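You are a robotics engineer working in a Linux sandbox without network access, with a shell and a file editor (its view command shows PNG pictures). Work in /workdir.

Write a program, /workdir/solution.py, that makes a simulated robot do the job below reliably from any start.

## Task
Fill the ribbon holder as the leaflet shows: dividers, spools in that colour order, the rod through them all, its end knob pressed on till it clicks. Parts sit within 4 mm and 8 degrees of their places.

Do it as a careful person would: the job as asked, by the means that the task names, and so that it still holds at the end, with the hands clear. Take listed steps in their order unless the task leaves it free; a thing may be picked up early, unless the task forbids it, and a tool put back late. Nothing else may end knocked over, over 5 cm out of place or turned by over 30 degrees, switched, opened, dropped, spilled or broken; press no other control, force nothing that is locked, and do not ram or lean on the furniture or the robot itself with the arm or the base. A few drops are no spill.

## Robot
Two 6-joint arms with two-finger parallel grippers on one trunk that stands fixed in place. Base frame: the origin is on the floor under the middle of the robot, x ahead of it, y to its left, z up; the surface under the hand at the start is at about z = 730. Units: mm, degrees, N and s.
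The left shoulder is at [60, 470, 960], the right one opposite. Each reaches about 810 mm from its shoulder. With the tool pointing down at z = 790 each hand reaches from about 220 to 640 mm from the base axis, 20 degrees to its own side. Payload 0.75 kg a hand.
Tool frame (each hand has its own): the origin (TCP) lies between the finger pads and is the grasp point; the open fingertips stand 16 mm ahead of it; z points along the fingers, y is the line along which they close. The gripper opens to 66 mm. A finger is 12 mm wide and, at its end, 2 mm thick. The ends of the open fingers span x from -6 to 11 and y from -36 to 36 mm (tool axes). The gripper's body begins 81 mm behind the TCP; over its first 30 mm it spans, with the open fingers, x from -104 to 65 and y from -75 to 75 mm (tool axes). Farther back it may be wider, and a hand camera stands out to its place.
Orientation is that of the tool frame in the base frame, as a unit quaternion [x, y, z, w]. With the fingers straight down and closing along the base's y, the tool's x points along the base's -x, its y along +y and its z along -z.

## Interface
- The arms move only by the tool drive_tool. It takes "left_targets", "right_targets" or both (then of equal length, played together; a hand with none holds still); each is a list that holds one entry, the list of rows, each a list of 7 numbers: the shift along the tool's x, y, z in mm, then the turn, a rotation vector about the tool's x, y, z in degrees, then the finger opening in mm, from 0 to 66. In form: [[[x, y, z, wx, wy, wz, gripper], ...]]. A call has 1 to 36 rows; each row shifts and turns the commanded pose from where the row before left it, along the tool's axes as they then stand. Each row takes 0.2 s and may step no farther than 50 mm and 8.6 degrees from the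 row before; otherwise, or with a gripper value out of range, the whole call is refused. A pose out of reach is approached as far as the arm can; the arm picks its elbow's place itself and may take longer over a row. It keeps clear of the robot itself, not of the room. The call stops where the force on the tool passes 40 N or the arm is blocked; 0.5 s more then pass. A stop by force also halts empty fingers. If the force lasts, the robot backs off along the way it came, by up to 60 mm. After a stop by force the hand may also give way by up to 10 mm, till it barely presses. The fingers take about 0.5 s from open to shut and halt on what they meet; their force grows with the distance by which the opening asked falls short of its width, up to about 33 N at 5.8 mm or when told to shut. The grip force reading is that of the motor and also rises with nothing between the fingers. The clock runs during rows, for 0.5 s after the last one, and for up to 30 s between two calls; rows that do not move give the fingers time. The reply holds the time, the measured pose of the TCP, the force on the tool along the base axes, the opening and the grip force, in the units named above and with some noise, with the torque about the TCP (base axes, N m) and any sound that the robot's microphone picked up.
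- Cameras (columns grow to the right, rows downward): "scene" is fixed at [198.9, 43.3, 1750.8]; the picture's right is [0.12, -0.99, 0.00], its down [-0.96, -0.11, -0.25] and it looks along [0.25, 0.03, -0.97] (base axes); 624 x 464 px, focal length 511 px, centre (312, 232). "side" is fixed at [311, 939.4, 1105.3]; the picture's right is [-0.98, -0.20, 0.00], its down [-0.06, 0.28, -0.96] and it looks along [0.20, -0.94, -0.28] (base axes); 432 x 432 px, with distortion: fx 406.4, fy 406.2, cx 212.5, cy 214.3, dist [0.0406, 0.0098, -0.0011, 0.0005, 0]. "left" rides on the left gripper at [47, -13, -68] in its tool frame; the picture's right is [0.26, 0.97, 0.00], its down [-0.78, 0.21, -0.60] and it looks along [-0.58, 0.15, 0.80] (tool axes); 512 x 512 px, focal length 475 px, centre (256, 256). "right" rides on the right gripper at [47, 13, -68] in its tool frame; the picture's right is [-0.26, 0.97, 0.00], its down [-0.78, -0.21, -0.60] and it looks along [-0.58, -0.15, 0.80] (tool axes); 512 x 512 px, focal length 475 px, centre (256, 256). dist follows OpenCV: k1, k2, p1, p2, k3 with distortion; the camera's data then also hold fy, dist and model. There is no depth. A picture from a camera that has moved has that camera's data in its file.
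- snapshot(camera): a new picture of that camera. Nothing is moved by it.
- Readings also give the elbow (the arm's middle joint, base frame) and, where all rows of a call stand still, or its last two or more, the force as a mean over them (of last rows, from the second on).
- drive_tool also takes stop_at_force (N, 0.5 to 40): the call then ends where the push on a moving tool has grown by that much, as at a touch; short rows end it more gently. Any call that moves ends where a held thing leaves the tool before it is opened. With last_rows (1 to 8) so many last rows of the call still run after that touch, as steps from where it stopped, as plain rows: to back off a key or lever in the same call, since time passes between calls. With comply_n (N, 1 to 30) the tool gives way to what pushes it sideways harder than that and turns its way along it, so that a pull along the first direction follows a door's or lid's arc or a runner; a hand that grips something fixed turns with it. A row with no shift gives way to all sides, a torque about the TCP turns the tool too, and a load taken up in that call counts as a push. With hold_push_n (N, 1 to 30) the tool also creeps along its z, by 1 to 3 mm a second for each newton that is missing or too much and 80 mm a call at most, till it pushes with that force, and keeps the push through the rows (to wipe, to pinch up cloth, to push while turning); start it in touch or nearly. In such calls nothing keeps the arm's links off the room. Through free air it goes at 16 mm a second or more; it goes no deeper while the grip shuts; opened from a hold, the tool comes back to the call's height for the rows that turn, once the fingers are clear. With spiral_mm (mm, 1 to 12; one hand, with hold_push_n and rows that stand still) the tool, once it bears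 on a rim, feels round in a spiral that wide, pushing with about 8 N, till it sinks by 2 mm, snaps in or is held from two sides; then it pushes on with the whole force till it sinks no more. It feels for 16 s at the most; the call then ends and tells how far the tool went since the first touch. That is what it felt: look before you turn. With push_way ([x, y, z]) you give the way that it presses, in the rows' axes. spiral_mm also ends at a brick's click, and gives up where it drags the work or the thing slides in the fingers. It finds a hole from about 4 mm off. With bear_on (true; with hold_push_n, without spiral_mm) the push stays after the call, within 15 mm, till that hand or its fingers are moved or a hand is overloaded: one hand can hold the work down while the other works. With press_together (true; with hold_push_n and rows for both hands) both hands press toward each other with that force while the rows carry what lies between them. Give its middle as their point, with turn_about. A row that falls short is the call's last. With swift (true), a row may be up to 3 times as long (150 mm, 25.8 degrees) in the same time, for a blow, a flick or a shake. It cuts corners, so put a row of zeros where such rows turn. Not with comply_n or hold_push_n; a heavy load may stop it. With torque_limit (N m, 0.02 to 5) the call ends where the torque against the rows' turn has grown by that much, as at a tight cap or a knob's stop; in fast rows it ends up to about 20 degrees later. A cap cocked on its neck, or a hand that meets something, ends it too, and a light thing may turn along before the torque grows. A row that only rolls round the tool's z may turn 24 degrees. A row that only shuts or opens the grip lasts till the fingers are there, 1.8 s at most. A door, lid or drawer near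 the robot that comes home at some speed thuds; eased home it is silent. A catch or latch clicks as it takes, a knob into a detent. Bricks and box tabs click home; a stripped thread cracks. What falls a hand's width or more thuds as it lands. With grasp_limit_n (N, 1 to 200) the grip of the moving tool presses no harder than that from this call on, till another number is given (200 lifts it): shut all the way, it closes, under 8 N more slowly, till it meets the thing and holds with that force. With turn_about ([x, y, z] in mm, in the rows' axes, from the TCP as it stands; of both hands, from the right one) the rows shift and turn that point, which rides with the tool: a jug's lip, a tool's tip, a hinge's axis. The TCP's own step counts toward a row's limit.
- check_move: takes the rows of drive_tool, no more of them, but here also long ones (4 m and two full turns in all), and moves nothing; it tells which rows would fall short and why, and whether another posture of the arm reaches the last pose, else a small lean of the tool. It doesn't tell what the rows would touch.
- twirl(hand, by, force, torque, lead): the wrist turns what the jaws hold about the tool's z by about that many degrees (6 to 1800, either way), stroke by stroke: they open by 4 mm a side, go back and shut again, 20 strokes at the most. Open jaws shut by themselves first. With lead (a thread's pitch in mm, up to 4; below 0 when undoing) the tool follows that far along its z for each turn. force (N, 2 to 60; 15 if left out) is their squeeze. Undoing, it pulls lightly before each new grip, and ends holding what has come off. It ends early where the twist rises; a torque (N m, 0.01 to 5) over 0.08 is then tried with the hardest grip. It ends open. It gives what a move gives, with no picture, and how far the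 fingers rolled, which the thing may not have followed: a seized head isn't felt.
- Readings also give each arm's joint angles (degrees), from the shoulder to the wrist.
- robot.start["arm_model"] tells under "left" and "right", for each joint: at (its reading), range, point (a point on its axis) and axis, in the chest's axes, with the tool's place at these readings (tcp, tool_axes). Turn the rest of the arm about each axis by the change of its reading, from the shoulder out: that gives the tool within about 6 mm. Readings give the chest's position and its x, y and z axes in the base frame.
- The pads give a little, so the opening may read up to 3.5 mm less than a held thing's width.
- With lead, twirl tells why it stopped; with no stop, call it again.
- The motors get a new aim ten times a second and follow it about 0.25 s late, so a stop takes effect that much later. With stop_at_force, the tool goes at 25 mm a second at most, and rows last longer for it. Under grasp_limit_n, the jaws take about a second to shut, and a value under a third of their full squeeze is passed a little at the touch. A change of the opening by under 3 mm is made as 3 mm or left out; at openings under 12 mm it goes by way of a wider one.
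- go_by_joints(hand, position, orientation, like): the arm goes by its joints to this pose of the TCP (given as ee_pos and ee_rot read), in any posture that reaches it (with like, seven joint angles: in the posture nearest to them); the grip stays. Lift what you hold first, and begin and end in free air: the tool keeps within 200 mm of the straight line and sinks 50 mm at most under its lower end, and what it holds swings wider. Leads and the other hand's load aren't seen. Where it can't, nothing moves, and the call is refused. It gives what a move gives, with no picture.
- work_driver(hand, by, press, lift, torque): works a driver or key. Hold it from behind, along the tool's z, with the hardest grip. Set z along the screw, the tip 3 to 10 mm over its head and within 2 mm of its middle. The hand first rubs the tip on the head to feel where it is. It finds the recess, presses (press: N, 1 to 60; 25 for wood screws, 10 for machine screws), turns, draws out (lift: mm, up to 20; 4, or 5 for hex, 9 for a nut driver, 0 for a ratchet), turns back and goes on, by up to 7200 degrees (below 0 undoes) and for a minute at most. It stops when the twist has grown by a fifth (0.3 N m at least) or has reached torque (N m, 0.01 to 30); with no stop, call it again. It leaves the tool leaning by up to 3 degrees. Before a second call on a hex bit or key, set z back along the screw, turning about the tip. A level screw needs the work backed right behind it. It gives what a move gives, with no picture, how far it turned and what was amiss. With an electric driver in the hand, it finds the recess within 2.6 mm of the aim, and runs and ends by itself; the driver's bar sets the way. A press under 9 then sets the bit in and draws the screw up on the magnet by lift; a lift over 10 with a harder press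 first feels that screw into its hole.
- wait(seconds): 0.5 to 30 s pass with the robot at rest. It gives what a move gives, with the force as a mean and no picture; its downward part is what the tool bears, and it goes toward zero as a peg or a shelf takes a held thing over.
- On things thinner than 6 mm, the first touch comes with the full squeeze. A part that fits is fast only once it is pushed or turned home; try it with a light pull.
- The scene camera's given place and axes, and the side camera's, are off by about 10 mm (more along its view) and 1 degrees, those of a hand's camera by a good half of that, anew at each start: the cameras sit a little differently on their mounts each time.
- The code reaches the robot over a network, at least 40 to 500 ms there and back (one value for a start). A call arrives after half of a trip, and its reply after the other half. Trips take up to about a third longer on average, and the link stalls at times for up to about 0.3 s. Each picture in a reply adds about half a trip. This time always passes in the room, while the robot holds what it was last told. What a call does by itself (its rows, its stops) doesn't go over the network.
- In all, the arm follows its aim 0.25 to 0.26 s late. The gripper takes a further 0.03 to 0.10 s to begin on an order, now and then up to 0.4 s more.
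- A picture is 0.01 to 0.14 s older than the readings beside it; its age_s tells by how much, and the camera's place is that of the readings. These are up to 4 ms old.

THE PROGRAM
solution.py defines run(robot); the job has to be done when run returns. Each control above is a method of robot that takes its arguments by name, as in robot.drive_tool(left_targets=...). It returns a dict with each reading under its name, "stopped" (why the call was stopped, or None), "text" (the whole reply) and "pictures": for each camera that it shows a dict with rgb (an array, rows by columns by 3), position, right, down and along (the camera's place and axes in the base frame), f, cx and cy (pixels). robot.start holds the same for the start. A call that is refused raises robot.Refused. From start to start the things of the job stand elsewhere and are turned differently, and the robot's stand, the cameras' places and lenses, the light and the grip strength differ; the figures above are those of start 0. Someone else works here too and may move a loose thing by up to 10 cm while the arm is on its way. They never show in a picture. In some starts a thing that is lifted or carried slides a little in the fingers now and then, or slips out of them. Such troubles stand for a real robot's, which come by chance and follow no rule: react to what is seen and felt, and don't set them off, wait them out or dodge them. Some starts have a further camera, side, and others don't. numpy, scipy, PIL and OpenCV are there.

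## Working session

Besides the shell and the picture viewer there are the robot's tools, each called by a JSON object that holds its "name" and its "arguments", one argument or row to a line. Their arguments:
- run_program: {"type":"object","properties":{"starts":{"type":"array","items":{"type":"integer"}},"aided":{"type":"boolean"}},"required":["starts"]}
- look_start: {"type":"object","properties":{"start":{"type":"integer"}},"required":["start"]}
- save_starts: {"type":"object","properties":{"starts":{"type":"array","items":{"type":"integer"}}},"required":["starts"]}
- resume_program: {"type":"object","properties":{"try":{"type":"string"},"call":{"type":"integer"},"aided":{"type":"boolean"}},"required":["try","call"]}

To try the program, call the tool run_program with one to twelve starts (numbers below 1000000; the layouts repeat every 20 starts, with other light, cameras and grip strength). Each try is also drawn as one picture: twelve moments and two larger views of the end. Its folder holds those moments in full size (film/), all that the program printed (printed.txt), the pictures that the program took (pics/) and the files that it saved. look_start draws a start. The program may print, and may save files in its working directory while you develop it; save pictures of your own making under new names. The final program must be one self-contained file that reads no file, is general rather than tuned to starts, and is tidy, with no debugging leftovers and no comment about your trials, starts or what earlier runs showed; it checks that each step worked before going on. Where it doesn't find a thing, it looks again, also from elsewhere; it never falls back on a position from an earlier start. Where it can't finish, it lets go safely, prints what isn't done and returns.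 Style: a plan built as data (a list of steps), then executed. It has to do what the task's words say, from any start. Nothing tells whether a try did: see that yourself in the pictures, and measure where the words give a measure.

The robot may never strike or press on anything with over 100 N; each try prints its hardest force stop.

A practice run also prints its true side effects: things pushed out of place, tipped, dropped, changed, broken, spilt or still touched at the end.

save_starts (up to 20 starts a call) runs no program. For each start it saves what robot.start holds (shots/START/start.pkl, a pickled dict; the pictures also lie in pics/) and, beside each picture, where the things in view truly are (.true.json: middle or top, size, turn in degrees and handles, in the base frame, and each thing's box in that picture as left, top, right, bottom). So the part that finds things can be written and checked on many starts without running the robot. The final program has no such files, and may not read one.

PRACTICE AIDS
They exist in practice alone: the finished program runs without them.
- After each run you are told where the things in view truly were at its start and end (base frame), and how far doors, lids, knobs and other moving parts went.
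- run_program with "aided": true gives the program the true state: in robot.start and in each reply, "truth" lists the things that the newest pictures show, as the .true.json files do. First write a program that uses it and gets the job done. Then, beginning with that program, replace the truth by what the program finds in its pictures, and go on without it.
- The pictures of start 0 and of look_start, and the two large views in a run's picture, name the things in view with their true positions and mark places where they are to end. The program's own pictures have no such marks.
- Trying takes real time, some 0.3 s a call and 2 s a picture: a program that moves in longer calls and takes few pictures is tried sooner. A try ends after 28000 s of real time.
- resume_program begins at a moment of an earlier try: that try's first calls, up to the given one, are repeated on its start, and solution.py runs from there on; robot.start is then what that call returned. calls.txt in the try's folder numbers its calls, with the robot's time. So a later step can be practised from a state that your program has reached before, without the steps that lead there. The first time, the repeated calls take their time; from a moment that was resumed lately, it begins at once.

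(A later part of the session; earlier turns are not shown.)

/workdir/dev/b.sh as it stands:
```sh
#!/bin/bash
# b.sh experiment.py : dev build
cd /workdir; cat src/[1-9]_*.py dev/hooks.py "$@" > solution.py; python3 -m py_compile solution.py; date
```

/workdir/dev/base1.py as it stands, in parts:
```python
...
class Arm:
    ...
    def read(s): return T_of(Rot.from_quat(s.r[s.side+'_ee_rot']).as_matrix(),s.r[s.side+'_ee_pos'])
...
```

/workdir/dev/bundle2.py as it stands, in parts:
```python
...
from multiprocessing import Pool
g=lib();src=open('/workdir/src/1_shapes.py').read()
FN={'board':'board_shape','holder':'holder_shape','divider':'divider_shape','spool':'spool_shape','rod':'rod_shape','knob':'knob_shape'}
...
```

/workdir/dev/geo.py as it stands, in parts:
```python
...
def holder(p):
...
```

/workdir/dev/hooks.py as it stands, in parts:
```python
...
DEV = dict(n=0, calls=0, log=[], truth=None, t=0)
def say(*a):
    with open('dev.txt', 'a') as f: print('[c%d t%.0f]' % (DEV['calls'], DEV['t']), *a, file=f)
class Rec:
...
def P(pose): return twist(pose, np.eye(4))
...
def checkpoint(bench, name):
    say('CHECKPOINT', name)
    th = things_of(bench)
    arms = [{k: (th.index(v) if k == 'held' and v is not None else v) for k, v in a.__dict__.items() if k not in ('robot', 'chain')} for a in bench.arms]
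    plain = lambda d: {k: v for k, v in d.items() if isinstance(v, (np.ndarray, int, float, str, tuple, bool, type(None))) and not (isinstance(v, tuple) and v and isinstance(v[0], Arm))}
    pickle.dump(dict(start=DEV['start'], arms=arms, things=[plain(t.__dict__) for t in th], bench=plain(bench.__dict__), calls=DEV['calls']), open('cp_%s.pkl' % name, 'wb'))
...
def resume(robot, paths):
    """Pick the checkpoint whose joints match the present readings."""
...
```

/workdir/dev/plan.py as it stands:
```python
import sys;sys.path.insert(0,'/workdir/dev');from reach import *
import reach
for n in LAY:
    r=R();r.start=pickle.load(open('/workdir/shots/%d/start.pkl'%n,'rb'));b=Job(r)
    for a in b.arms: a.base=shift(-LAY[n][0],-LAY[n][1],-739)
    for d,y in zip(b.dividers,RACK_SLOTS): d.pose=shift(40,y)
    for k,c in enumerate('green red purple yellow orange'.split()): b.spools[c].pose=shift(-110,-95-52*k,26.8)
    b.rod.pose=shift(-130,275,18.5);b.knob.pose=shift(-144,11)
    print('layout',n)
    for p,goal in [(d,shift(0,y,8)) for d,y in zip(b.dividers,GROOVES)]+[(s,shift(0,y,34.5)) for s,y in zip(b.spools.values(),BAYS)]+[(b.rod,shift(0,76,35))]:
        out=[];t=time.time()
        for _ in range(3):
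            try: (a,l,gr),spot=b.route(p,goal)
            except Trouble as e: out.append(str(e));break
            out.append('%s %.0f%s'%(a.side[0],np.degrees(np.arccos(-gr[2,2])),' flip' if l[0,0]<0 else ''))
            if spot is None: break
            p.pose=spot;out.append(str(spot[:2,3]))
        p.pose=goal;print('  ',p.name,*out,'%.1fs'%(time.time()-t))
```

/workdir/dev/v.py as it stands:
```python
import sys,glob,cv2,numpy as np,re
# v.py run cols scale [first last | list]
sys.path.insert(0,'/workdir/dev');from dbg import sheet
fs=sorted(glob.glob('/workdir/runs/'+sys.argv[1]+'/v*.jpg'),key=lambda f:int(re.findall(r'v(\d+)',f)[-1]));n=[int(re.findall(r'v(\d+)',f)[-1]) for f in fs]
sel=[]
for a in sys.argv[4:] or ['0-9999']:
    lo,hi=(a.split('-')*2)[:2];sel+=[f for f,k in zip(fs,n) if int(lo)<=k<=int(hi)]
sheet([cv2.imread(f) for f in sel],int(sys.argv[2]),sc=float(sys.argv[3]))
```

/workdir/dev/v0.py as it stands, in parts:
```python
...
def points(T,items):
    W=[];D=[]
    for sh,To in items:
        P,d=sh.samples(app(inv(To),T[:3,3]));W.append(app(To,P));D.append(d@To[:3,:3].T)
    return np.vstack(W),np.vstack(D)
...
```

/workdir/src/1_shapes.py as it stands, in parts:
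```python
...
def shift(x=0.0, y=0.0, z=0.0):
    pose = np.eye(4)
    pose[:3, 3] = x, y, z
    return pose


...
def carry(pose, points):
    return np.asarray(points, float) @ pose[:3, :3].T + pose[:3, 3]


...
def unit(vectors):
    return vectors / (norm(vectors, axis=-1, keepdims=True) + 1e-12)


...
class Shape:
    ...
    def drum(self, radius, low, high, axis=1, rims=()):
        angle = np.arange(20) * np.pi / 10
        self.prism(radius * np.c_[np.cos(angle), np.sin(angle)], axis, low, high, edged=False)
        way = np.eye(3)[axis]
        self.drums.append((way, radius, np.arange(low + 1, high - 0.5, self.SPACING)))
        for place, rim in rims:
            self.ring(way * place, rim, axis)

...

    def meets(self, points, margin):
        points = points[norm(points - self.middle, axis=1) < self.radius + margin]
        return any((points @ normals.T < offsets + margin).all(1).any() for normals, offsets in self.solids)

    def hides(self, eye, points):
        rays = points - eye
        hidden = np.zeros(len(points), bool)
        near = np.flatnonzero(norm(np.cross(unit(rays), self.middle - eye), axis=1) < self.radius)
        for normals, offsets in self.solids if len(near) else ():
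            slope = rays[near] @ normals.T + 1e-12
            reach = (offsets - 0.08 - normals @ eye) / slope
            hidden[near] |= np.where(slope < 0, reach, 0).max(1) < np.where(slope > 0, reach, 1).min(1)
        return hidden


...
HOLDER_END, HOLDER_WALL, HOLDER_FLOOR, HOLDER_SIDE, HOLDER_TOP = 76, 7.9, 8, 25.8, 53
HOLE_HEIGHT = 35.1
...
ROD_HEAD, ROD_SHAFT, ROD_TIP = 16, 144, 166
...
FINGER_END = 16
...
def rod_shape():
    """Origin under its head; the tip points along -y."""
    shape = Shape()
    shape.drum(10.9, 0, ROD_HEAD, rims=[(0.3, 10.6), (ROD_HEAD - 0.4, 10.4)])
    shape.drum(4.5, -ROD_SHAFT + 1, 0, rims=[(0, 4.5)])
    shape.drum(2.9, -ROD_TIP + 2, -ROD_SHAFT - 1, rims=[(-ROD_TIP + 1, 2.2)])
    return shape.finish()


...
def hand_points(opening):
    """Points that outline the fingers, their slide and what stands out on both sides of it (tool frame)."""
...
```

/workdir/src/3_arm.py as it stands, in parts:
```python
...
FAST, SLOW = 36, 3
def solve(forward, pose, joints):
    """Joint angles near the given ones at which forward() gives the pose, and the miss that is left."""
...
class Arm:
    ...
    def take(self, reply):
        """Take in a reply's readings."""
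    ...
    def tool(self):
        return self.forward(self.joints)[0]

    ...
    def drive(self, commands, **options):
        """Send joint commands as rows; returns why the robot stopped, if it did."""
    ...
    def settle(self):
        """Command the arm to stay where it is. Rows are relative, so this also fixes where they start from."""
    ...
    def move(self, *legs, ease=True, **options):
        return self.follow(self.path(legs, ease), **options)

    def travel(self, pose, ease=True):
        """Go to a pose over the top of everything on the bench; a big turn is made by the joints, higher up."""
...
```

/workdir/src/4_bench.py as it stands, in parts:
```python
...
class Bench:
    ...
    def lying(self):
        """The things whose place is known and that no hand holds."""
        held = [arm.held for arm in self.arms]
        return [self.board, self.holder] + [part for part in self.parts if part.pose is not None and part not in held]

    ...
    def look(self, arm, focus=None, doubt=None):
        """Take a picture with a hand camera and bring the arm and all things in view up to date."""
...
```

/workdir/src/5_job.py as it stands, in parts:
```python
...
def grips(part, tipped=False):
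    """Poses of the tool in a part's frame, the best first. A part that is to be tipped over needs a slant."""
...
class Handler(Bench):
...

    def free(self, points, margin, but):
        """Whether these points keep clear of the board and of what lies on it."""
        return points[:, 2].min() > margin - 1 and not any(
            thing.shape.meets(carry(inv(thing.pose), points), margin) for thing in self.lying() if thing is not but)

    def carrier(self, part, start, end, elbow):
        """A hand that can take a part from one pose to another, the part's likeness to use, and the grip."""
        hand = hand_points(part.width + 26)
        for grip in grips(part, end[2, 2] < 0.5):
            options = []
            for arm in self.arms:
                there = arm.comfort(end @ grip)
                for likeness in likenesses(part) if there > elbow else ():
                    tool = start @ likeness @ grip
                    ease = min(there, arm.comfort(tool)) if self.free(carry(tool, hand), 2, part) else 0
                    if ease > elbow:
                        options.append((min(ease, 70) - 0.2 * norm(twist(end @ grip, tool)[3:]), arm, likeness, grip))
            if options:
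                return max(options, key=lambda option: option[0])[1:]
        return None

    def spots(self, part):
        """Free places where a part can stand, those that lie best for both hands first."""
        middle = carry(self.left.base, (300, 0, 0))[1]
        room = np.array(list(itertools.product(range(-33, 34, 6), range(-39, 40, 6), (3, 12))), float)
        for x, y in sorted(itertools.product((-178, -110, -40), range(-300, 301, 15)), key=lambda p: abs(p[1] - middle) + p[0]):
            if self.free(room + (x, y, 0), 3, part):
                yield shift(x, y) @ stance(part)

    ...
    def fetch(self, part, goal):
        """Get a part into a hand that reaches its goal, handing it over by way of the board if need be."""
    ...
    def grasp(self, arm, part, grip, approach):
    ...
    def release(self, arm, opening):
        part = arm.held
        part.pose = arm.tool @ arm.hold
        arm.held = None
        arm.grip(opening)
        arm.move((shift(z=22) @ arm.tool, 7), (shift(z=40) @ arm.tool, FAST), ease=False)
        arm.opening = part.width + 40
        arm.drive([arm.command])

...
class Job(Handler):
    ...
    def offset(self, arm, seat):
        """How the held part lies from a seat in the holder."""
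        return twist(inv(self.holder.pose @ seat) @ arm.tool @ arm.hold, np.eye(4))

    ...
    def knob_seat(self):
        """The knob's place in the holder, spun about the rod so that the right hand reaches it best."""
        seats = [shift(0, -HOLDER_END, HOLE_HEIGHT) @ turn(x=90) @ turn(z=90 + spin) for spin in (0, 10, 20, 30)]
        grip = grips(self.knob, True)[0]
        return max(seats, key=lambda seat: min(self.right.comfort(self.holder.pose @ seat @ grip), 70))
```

```bash
cd /workdir; python3 - <<'E'
s=open('src/1_shapes.py').read()
a=s.index('    def meets(');b=s.index('    def hides(')
s=s[:a]+'''    def meets(self, points, margins):
        """Whether any of these points comes within its margin of the shape."""
        near = norm(points - self.middle, axis=1) < self.radius + margins
        return near.any() and any(((points[near] @ normals.T - offsets).max(1) < margins[near]).any()
                                  for normals, offsets in self.solids)

'''+s[b:]
open('src/1_shapes.py','w').write(s)
s=open('src/5_job.py').read()
a=s.index('    def free(');b=s.index('    def carrier(')
s=s[:a]+'''    def free(self, points, margins, but):
        """Whether these points keep clear of the board and of what lies on it."""
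        return (points[:, 2] > margins - 1).all() and not any(
            thing.shape.meets(carry(inv(thing.pose), points), margins) for thing in self.lying() if thing is not but)

'''+s[b:]
s=s.replace("        hand = hand_points(part.width + 26)\n","        hand = hand_points(part.width + 26)\n        margins = 2 + 0.07 * (FINGER_END - hand[:, 2])\n")
s=s.replace("self.free(carry(tool, hand), 2, part)","self.free(carry(tool, hand), margins, part)")
s=s.replace("self.free(room + (x, y, 0), 3, part)","self.free(room + (x, y, 0), np.full(len(room), 3), part)")
s=s.replace('''        arm.move((shift(z=22) @ arm.tool, 7), (shift(z=40) @ arm.tool, FAST), ease=False)
        arm.opening''','''        away = unit((0, 0, 1) - arm.tool[:3, 2])
        arm.move((shift(*22 * away) @ arm.tool, 7), (shift(*40 * away) @ arm.tool, FAST), ease=False)
        arm.opening''')
open('src/5_job.py','w').write(s)
E
cat > dev/j3.py <<'E'

def run(robot):
    import glob
    robot = Rec(robot); DEV['keep'] = 1
    job = resume(robot, [p[14:] for p in sorted(glob.glob('/workdir/runs/*/cp_rod.pkl'))])
    for arm in job.arms: arm.settle()
    L, R = job.arms; rod, knob = job.rod, job.knob
    job.release(L, 36); rod.rides_on = 'holder'; job.look(L); say('rod', P(inv(job.holder.pose) @ rod.pose))
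    seat = job.knob_seat()
    job.fetch(knob, job.holder.pose @ seat)
    at = lambda out, x=0, z=0: job.holder.pose @ shift(x, -out, z) @ seat @ inv(R.hold)
    where = lambda: np.r_[carry(inv(job.holder.pose), (R.tool @ R.hold)[:3, 3]) - seat[:3, 3], (inv(job.holder.pose) @ R.tool @ R.hold)[[0, 2], 2] * 57.3]
    R.travel(shift(z=25) @ at(50)); job.look(R); say('hover', where())
    R.move((at(30), 8)); job.look(R); say('hover', where())
    job.grasp(L, rod, grips(rod)[0], shift(0, 20, 25))
    checkpoint(job, 'both')
    rs = shift(0, HOLDER_END, HOLE_HEIGHT)
    say('rod', job.offset(L, rs))
    L.move((job.holder.pose @ rs @ shift(y=-2) @ inv(L.hold), 3), free=False); job.look(L); say('rod', job.offset(L, rs), L.force)
    job.look(R)
    for out in (22, 17, 13, 9, 5, 1, -3):
        R.move((at(out), 3), free=False); job.look(R); L.take(R.reply); L.take(R.reply)
        say('KNOB', out, where(), R.force, 'left', P(L.tool)[:3], L.force, 'holder', P(job.holder.pose)[[0, 1, 5]])
        if -where()[1] > out + 6: break
    robot.snapshot(camera='scene')
    checkpoint(job, 'touch')
    if -where()[1] < 10:
      for k in range(8):
        for arm, s in ((L, -1), (R, 1)):
            arm.drive([solve(arm.chain.forward, shift(y=3 * s) @ arm.aim, arm.command)[0]])
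            L.take(arm.reply); R.take(arm.reply)
            say('PRESS', k, arm.side, where(), R.force, 'left', P(L.tool)[:3], L.force)
        job.look(R)
E
dev/b.sh dev/j3.py; timeout 500 python3 dev/plan.py | grep -E "layout|divider 1|cannot|35"
```

```text
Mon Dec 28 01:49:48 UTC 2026
layout 0
   divider 1 r 20 [-178. -120.] l 10 1.0s
   purple spool l 35 0.6s
layout 1
   divider 1 l 35 0.3s
layout 3
   divider 1 r 10 [-178.  -45.] l 10 0.7s
   divider 2 r 35 0.3s
   orange spool r 35 0.6s
layout 4
   divider 1 r 35 [-178. -120.] l 10 1.2s
layout 5
   divider 1 r 10 [-178. -120.] l 10 0.8s
layout 6
   divider 1 r 10 [-178.  -75.] l 10 0.8s
   divider 4 r 35 0.5s
   red spool l 35 0.6s
layout 10
   divider 1 r 25 0.2s
   red spool r 35 0.3s
   orange spool r 35 0.3s
layout 12
   divider 1 r 35 [-178. -165.] l 10 1.1s
   yellow spool l 35 0.6s
```

{"name": "resume_program", "arguments": {
  "try": "016_start3",
  "call": 292,
  "aided": true
}}

```text
start 3: the program crashed; ended at 480 s after 28 calls; force stops 0; side effects: ribbon knob is still touched; picture: runs/017_start3/film.png
truly, at the start (base frame, mm): ribbon spool middle [330.0, -125.0, 765.0], turned 0.0 degrees; ribbon spool middle [330.0, -281.0, 765.0], turned 0.0 degrees; ribbon spool middle [330.0, -229.0, 765.0], turned 0.0 degrees; ribbon spool middle [330.0, -73.0, 765.0], turned 0.0 degrees; ribbon spool middle [330.0, -177.0, 765.0], turned 0.0 degrees; divider middle [480.0, -168.0, 759.0], turned -90.0 degrees; divider middle [480.0, -208.0, 759.0], turned -90.0 degrees; divider middle [480.0, -248.0, 759.0], turned -90.0 degrees; divider middle [480.0, -288.0, 759.0], turned -90.0 degrees; spool rod middle [310.0, 224.0, 757.0], turned -179.0 degrees; end knob middle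 [354.0, -19.0, 748.0], turned -73.0 degrees; ribbon holder middle [440.0, 22.0, 767.0], turned -90.0 degrees; ribbon work board middle [400.0, 22.0, 744.0], turned -90.0 degrees; ribbon holder leaflet middle [738.0, 3.0, 863.0], turned -103.0 degrees
truly, at the end (base frame, mm): ribbon spool middle [443.0, 78.0, 775.0], turned -1.0 degrees; ribbon spool middle [444.0, 50.0, 775.0], turned -1.0 degrees; ribbon spool middle [444.0, 22.0, 775.0], turned -1.0 degrees; ribbon spool middle [443.0, -6.0, 775.0], turned 0.0 degrees; ribbon spool middle [443.0, -34.0, 775.0], turned 0.0 degrees; divider middle [443.0, 62.0, 769.0], turned -90.0 degrees; divider middle [442.0, 34.0, 769.0], turned -90.0 degrees; divider middle [441.0, 6.0, 769.0], turned -90.0 degrees; divider middle [442.0, -22.0, 769.0], turned -90.0 degrees; spool rod middle [442.0, 23.0, 774.0], turned -164.0 degrees; end knob middle [443.0, -92.0, 775.0], turned 179.0 degrees; ribbon holder middle [442.0, 20.0, 767.0], turned -90.0 degrees; ribbon work board middle [400.0, 22.0, 744.0], turned -90.0 degrees; ribbon holder leaflet middle [738.0, 3.0, 863.0], turned -103.0 degrees; leaf pane middle [502.0, 496.0, 739.0], turned 144.0 degrees; leaf pane middle [621.0, 512.0, 740.0], turned 86.0 degrees
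Traceback (most recent call last):
  File "solution.py", line 1315, in run
    job.grasp(L, rod, grips(rod)[0], shift(0, 20, 25))
    ~~~~~~~~~^^^^^^^^^^^^^^^^^^^^^^^^^^^^^^^^^^^^^^^^^
  File "solution.py", line 1051, in grasp
    self.confirm(arm, part, 2 * part.doubt)
    ~~~~~~~~~~~~^^^^^^^^^^^^^^^^^^^^^^^^^^^
  File "solution.py", line 1071, in confirm
    raise Trouble(f"the {part.name} is not where it was expected")
<run_path>.Trouble: the rod is not where it was expected
```

```bash
cd /workdir; cat runs/017_start3/dev.txt | cut -c1-260; python3 dev/v.py 017_start3 4 0.9; cat runs/017_start3/calls.txt | tail -30 | tr '\n' ';'
```

```text
[c292 t427] RESUMED 016_start3/cp_rod.pkl
[c299 t433]   look l n1365 sup0.76 dtool [-1.4  0.8  0.4  0.2 -0.4  0.1] board:340/0.90 holder:282/0.80 d1:24/0.62 d2:21/0.62 d3:15/0.60 d4:13/0.79 red:182/0.83 orange:145/0.42 yellow:131/0.66 green:112/0.58 purple:84/0.89 rod:16/1.00 
[c299 t433] rod [ 0.9 77.  35.5  0.2 -0.2 -0.3]
[c299 t433] route knob right lean 35 None
[c305 t451]   look r n356 sup0.82 dtool [ 4.5 -1.7  0.5  0.1 -1.2  0.3] board:100/0.95 holder:134/0.88 d3:31/0.70 purple:24/0.17 knob:51/0.96 
[c307 t454]   look r n197 sup0.96 dtool [ 1.9 -0.6  1.8  0.2  0.4  0.1] board:101/0.97 holder:25/1.00 knob:71/0.93 
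[c307 t454]   miss [ 3.7 -1.2 -1.2  0.3 -0.2  0. ]
[c309 t455]   look r n201 sup0.98 dtool [ 1.7 -0.9  0.3 -0.   0.2 -0.1] board:106/0.98 holder:21/1.00 knob:74/0.96 
[c309 t455]   miss [ 2.  -0.7  0.3  0.2 -0.2  0.1]
[c311 t457]   gap 20.8 31.3 [ 0.4 -0.   1.   0.1  0.  -0.1]
[c315 t469]   look r n239 sup0.88 dtool [-1.4 -2.4 -3.5 -0.2  0.2  0.5] board:160/0.86 holder:77/0.92 HELD 47/0.89 [-0.4  0.3  0.6  0.1  0.9  0. ]
[c315 t469] hover [ -1.8 -53.3  22.5   0.4   1.2]
[c317 t472]   look r n300 sup0.89 dtool [-0.1  1.2 -0.4  0.1 -0.  -0. ] board:161/0.88 holder:95/0.97 purple:44/0.77 HELD 47/0.91 [-0.  -0.  -0.3 -0.1 -0.6 -0. ]
[c317 t472] hover [  1.7 -29.5   0.7   0.3  -0.6]
[c320 t480]   look l n1161 sup0.79 dtool [-0.3  1.4 -0.3 -0.1 -0.  -0.1] board:276/0.92 holder:213/0.88 d1:19/0.58 d2:15/0.67 d3:14/0.71 d4:12/0.67 red:175/0.81 orange:133/0.53 yellow:115/0.72 green:98/0.65 purple:79/0.78 rod:12/1.00 
291 426.9 s drive_tool;292 427.0 s snapshot;293 428.0 s go_by_joints;294 428.8 s go_by_joints;295 429.6 s drive_tool;296 430.6 s drive_tool;297 432.2 s drive_tool;298 433.2 s drive_tool;299 433.3 s snapshot;300 439.4 s drive_tool;301 440.2 s drive_tool;302 441.0 s go_by_joints;303 448.2 s drive_tool;304 451.0 s drive_tool;305 451.1 s snapshot;306 453.6 s drive_tool;307 453.7 s snapshot;308 455.1 s drive_tool;309 455.2 s snapshot;310 456.2 s drive_tool;311 457.3 s drive_tool;312 459.1 s drive_tool;313 466.3 s drive_tool;314 469.2 s drive_tool;315 469.3 s snapshot;316 471.7 s drive_tool;317 471.8 s snapshot;318 476.9 s drive_tool;319 479.5 s drive_tool;320 479.6 s snapshot;
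```

View /workdir/tmp/a.png

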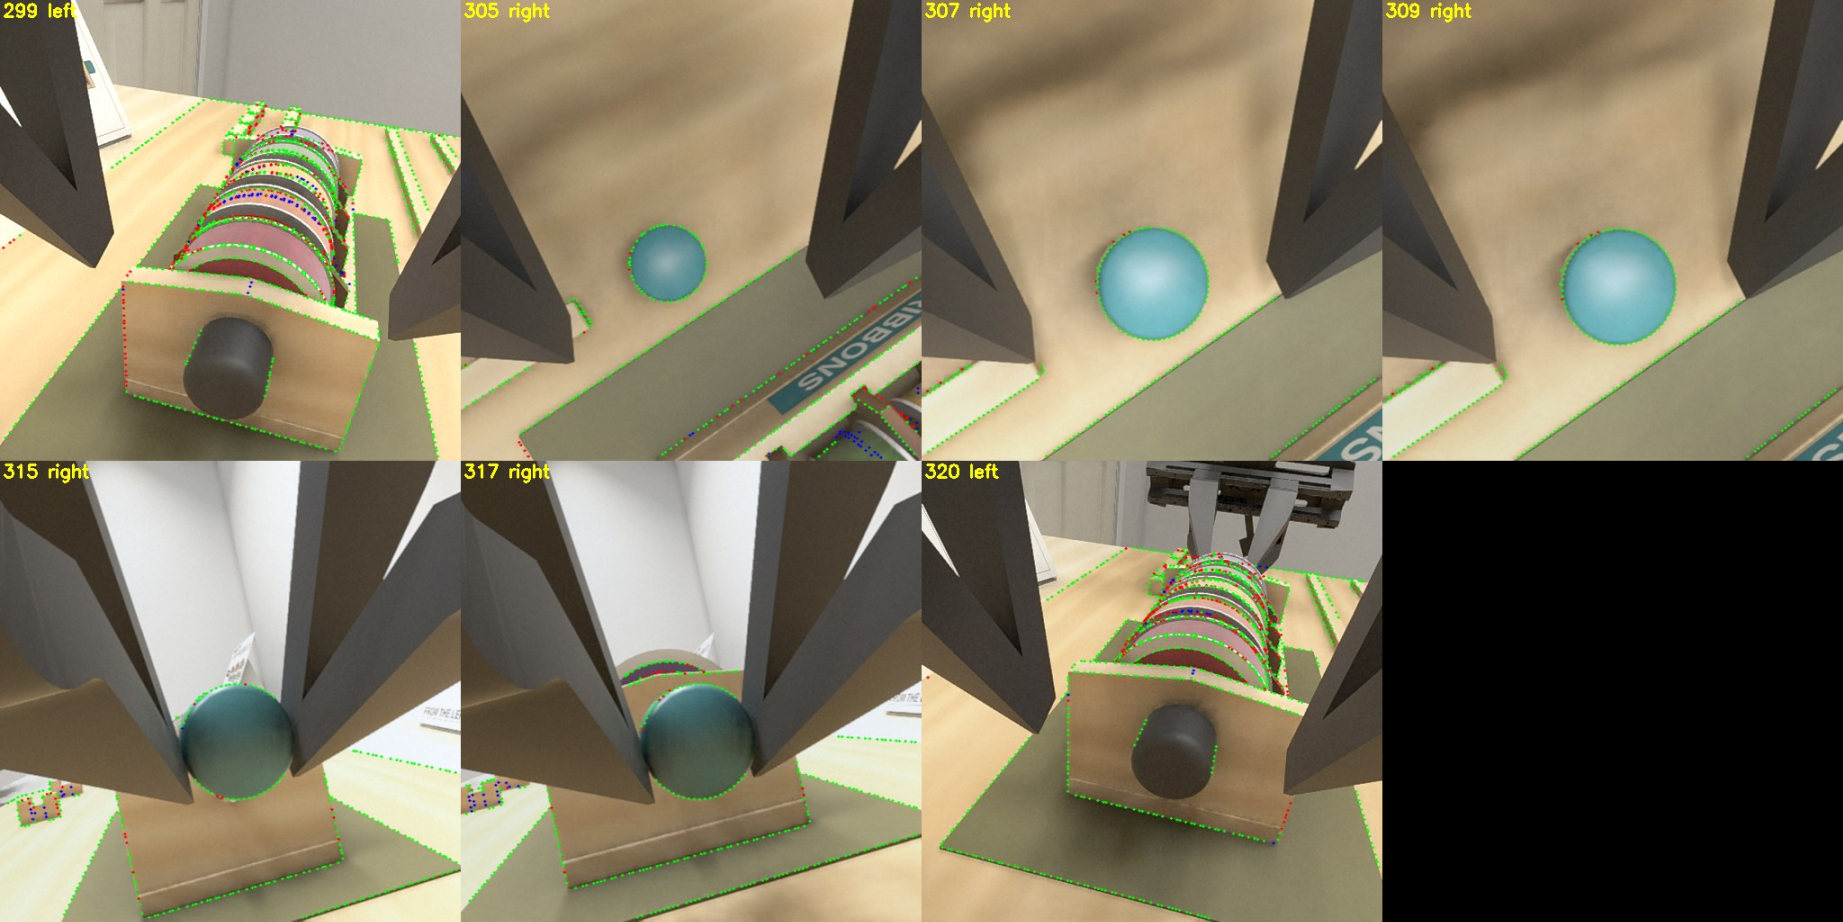

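```bash
cd /workdir; python3 - <<'E'
s=open('src/1_shapes.py').read()
s=s.replace("shape.drum(10.9, 0, ROD_HEAD, rims=[(0.3, 10.6), (ROD_HEAD - 0.4, 10.4)])","shape.drum(10.9, 1.5, ROD_HEAD - 1.5, rims=[(0.5, 10.5), (ROD_HEAD - 0.6, 10.4)])")
s=s.replace("shape.drum(4.5, -ROD_SHAFT + 1, 0, rims=[(0, 4.5)])","shape.drum(4.5, -ROD_SHAFT + 1, 1.5)")
open('src/1_shapes.py','w').write(s)
s=open('dev/j3.py').read()
s=s.replace("    job.grasp(L","    checkpoint(job, 'hover')\n    job.grasp(L")
open('dev/j3.py','w').write(s)
E
dev/b.sh dev/j3.py
```

```text
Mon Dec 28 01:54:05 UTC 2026
```

{"name": "resume_program", "arguments": {
  "try": "016_start3",
  "call": 292,
  "aided": true
}}

```text
start 3: the program ran to its end; ended at 514 s after 74 calls; force stops 0; side effects: ribbon rod is still touched; ribbon knob is still touched; picture: runs/018_start3/film.png
truly, at the start (base frame, mm): ribbon spool middle [330.0, -125.0, 765.0], turned 0.0 degrees; ribbon spool middle [330.0, -281.0, 765.0], turned 0.0 degrees; ribbon spool middle [330.0, -229.0, 765.0], turned 0.0 degrees; ribbon spool middle [330.0, -73.0, 765.0], turned 0.0 degrees; ribbon spool middle [330.0, -177.0, 765.0], turned 0.0 degrees; divider middle [480.0, -168.0, 759.0], turned -90.0 degrees; divider middle [480.0, -208.0, 759.0], turned -90.0 degrees; divider middle [480.0, -248.0, 759.0], turned -90.0 degrees; divider middle [480.0, -288.0, 759.0], turned -90.0 degrees; spool rod middle [310.0, 224.0, 757.0], turned -179.0 degrees; end knob middle [354.0, -19.0, 748.0], turned -73.0 degrees; ribbon holder middle [440.0, 22.0, 767.0], turned -90.0 degrees; ribbon work board middle [400.0, 22.0, 744.0], turned -90.0 degrees; ribbon holder leaflet middle [738.0, 3.0, 863.0], turned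 -103.0 degrees
truly, at the end (base frame, mm): ribbon spool middle [464.0, 76.0, 775.0], turned -5.0 degrees; ribbon spool middle [466.0, 48.0, 775.0], turned -177.0 degrees; ribbon spool middle [467.0, 20.0, 775.0], turned -177.0 degrees; ribbon spool middle [468.0, -8.0, 775.0], turned -177.0 degrees; ribbon spool middle [468.0, -37.0, 775.0], turned -177.0 degrees; divider middle [464.0, 59.0, 769.0], turned -87.0 degrees; divider middle [465.0, 31.0, 769.0], turned -87.0 degrees; divider middle [465.0, 3.0, 769.0], turned -88.0 degrees; divider middle [467.0, -25.0, 769.0], turned -88.0 degrees; spool rod middle [466.0, 21.0, 774.0], turned -176.0 degrees; end knob middle [469.0, -70.0, 774.0], turned 178.0 degrees; ribbon holder middle [465.0, 17.0, 767.0], turned -88.0 degrees; ribbon work board middle [400.0, 22.0, 744.0], turned -90.0 degrees; ribbon holder leaflet middle [738.0, 3.0, 863.0], turned -103.0 degrees; leaf pane middle [502.0, 496.0, 739.0], turned 144.0 degrees; leaf pane middle [621.0, 512.0, 740.0], turned 86.0 degrees
```

```bash
cd /workdir; sed -n '16,200p' runs/018_start3/dev.txt | cut -c1-200; python3 dev/v.py 018_start3 5 0.7 320-400
```

```text
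[c320 t480]   look l n1261 sup0.79 dtool [-0.6  1.3 -0.1 -0.2 -0.2 -0. ] board:292/0.91 holder:220/0.86 d1:18/0.56 d2:15/0.60 d3:11/0.63 d4:11/0.73 red:169/0.80 orange:142/0.55 yellow:123/0.76 green:1
[c322 t482]   look l n1159 sup0.83 dtool [ 0.5  0.1 -0.2 -0.1 -0.  -0.2] board:142/0.96 holder:216/0.93 d1:13/0.69 d2:17/0.71 red:208/0.89 orange:149/0.78 yellow:124/0.78 green:102/0.75 purple:84/0.78
[c322 t482]   miss [-0.1 -0.8 -1.2  0.3 -0.1  0.5]
[c324 t485]   gap 20.3 31.2 [-0.2  0.3  0.4  0.   0.2  0. ]
[c324 t485] CHECKPOINT both
[c324 t485] rod [-0.2  3.1  0.6  0.6 -0.1 -0.3]
[c326 t486]   look l n636 sup0.87 dtool [-0.2  0.4  0.1 -0.1 -0.1 -0.1] board:68/0.88 holder:115/0.89 red:103/0.97 orange:107/0.79 yellow:88/0.91 green:75/0.80 purple:80/0.82 HELD 93/0.41 [0. 0. 0. 0.
[c326 t486] rod [ 0.5  3.3  0.9  0.1 -0.2 -0.7] [-7.5  5.9  4.4]
[c327 t486]   look r n306 sup0.86 dtool [ 0.6  1.2  0.1  0.2 -0.1  0.1] board:194/0.86 holder:96/0.96 purple:16/0.19 HELD 44/0.91 [ 0. -0. -0.  0. -0.  0.]
[c329 t488]   look r n305 sup0.85 dtool [ 0.2  0.6 -0.1 -0.   0.1  0.1] board:175/0.85 holder:108/0.99 purple:22/0.18 HELD 44/0.93 [-0.   0.  -0.  -0.  -0.1 -0. ]
[c329 t488] KNOB 22 [  0.7 -19.9  -0.2   0.1   0.2] [-3.1 -1.5  2.6] left [ 4.4 86.1 44.8] [-6.   5.4  3.5] holder [ 3.8 -4.2 -0.4]
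[c331 t490]   look r n300 sup0.84 dtool [ 0.7  0.9  0.2  0.1 -0.  -0.1] board:169/0.84 holder:109/0.98 purple:22/0.18 HELD 42/0.93 [ 0.1 -0.   0.   0.1  0.2  0. ]
[c331 t490] KNOB 17 [  1.4 -15.3   1.4  -0.2   0.1] [-2.6 -2.9  3.2] left [ 4.4 85.9 44.8] [-6.1  6.1  3.9] holder [ 3.8 -4.5 -0.3]
[c333 t491]   look r n296 sup0.70 dtool [ 0.2  1.9 -0.2  0.2 -0.1  0. ] board:158/0.73 holder:118/0.76 purple:20/0.10 HELD 43/0.95 [ 0.  -0.   0.1  0.1  0.1  0. ]
[c333 t491] KNOB 13 [  1.5 -12.1  -0.2   1.2   0.1] [-5.2 -2.8  2.6] left [ 4.6 85.9 44.6] [-4.8  5.3  3.8] holder [ 5.4 -3.8 -1.7]
[c335 t493]   look r n284 sup0.87 dtool [ 0.2 -0.1  0.4 -0.1  0.3 -0. ] board:148/0.86 holder:110/0.97 purple:22/0.50 HELD 43/0.95 [ 0.  -0.   0.1  0.   0.2  0. ]
[c335 t493] KNOB 9 [ 1.  -9.2  0.6 -0.9  0.4] [ 7.7  2.3 -7.1] left [ 4.7 85.8 44.6] [-4.2  4.7  3.3] holder [ 4.5 -4.7 -0.8]
[c337 t495]   look r n271 sup0.84 dtool [ 0.3  0.6  0.1 -0.   0.1  0. ] board:133/0.83 holder:113/0.89 purple:23/0.65 HELD 43/0.93 [ 0. -0. -0.  0.  0.  0.]
[c337 t495] KNOB 5 [ 0.6 -4.4  0.  -0.4  0.4] [-5.6 -2.3  3. ] left [ 4.7 85.5 44.7] [-3.7  3.9  3.5] holder [ 4.7 -5.  -0.5]
[c339 t496]   look r n272 sup0.88 dtool [ 0.2  0.9  0.  -0.   0.1  0. ] board:140/0.88 holder:116/0.89 purple:16/0.88 HELD 43/0.93 [-0. -0.  0. -0.  0. -0.]
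[c339 t496] KNOB 1 [ 1.1 -4.1 -1.3 -0.6  0.5] [-7.8 -7.1  4.4] left [ 5.1 85.6 44.6] [-4.7  4.9  3.9] holder [ 5.1 -4.9 -0. ]
[c341 t498]   look r n263 sup0.80 dtool [ 0.4  1.3 -0.2  0.1  0.1  0.1] board:136/0.80 holder:112/0.80 purple:15/0.87 HELD 43/0.95 [-0. -0. -0. -0. -0. -0.]
[c341 t498] KNOB -3 [ 1.4 -5.5 -1.6 -1.3  0.3] [-8.3 -7.7  5.9] left [ 6.2 86.7 44.8] [-6.9  5.8  3.7] holder [ 6.5 -2.   0.8]
[c342 t498] CHECKPOINT touch
[c343 t499] PRESS 0 left [ 1.7 -6.6 -1.3 -1.3  0.3] [-6.2 -8.2  4.9] left [ 7.6 86.5 44.7] [-9.5 10.1  5.6]
[c344 t500] PRESS 0 right [ 3.2 -6.1 -1.4 -1.4  0.2] [ -8.4 -10.6   6.4] left [ 8.2 87.  44.8] [-7.9  9.3  4.3]
[c345 t500]   look r n255 sup0.79 dtool [ 0.4  1.  -0.3  0.1  0.   0.1] board:130/0.79 holder:112/0.77 purple:13/0.85 HELD 43/0.95 [-0.   0.  -0.  -0.  -0.1 -0. ]
[c346 t501] PRESS 1 left [ 1.7 -6.3 -1.5 -1.6  0.1] [-6.8 -9.4  5.2] left [ 9.7 87.2 44.8] [-9.7 12.4  6.5]
[c347 t502] PRESS 1 right [ 3.2 -6.1 -1.9 -1.7  0.1] [ -7.6 -13.3   5.6] left [10.2 87.4 44.8] [-9.3 11.6  5.7]
[c348 t502]   look r n255 sup0.88 dtool [ 0.2  0.6  0.4 -0.   0.1 -0.1] board:125/0.87 holder:117/0.90 purple:13/0.77 HELD 43/0.95 [ 0.  -0.   0.   0.   0.1  0. ]
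[c349 t503] PRESS 2 left [ 2.1 -5.2 -1.8 -1.7  0.2] [ -7.  -12.1   5.7] left [11.8 87.1 44.8] [-10.6  13.2   7.4]
[c350 t504] PRESS 2 right [ 3.2 -4.9 -1.8 -2.   0.2] [ -8.4 -13.9   7.4] left [12.1 87.2 44.8] [-8.9 13.3  6.8]
[c351 t504]   look r n254 sup0.88 dtool [ 0.3  0.9  0.2 -0.   0.1  0.1] board:124/0.87 holder:117/0.90 purple:13/0.85 HELD 43/0.95 [ 0.   0.   0.  -0.   0.1 -0. ]
[c352 t505] PRESS 3 left [ 2.3 -4.6 -1.4 -2.3  0.4] [ -8.4 -13.2   5.8] left [13.9 86.9 44.7] [-10.5  15.3   8.6]
[c353 t506] PRESS 3 right [ 3.4 -4.5 -1.5 -2.2  0.4] [-10.3 -16.1   8.2] left [14.3 87.1 44.6] [-8.9 13.7  7.9]
[c354 t506]   look r n244 sup0.88 dtool [ 0.3  0.7 -0.1 -0.   0.  -0.1] board:117/0.88 holder:114/0.87 purple:13/0.85 HELD 43/0.98 [-0.  -0.  -0.1 -0.  -0.  -0. ]
[c355 t507] PRESS 4 left [ 1.7 -4.6 -1.8 -2.6  0.4] [ -8.1 -14.5   7.9] left [15.4 87.  44.7] [-12.7  16.9  10.1]
[c356 t508] PRESS 4 right [ 3.6 -4.5 -1.8 -2.7  0.4] [-10.8 -18.    9.1] left [15.9 87.1 44.6] [-10.   15.6   8.8]
[c357 t508]   look r n230 sup0.82 dtool [ 0.6  1.5 -0.   0.1 -0.   0.1] board:106/0.85 holder:113/0.78 purple:11/0.91 HELD 44/0.98 [-0. -0. -0.  0.  0.  0.]
[c358 t509] PRESS 5 left [ 3.  -6.2 -1.7 -3.6  0.3] [ -8.8 -15.6   7.7] left [18.6 86.6 44.5] [-11.5  19.2  10.3]
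[c359 t510] PRESS 5 right [ 4.  -6.2 -1.8 -3.7  0.4] [-10.8 -19.5  10.7] left [19.  86.7 44.5] [-10.6  17.7  10.3]
[c360 t510]   look r n225 sup0.81 dtool [ 0.8  1.6 -0.3  0.1  0.  -0. ] board:104/0.86 holder:111/0.75 HELD 44/0.98 [ 0.  -0.  -0.1 -0.   0.1 -0. ]
[c361 t511] PRESS 6 left [ 1.5 -4.  -1.8 -5.6  0.5] [ -9.3 -18.5   8.6] left [19.4 87.1 44.6] [-12.3  21.   13.3]
[c362 t512] PRESS 6 right [ 4.2 -3.9 -2.  -5.9  0.5] [-10.6 -20.3  10.1] left [20.7 87.  44.5] [-10.5  19.2  10.8]
[c363 t512]   look r n212 sup0.83 dtool [ 0.   1.  -0.1  0.   0.1 -0. ] board:91/0.94 holder:111/0.72 HELD 44/0.98 [ 0.  -0.  -0.2 -0.   0.1 -0. ]
[c364 t513] PRESS 7 left [ 2.1 -4.3 -1.9 -6.9  0.6] [ -9.1 -18.1   9.1] left [22.1 86.5 44.3] [-13.7  23.   12.3]
[c365 t514] PRESS 7 right [ 3.2 -4.2 -1.9 -7.1  0.6] [-10.3 -21.5  10.6] left [22.6 86.5 44.3] [-11.8  20.3  10.6]
[c366 t514]   look r n216 sup0.85 dtool [ 0.   1.3 -0.4  0.1  0.1  0.1] board:94/0.89 holder:113/0.81 HELD 44/0.98 [-0.  -0.  -0.1 -0.  -0.1 -0. ]
```

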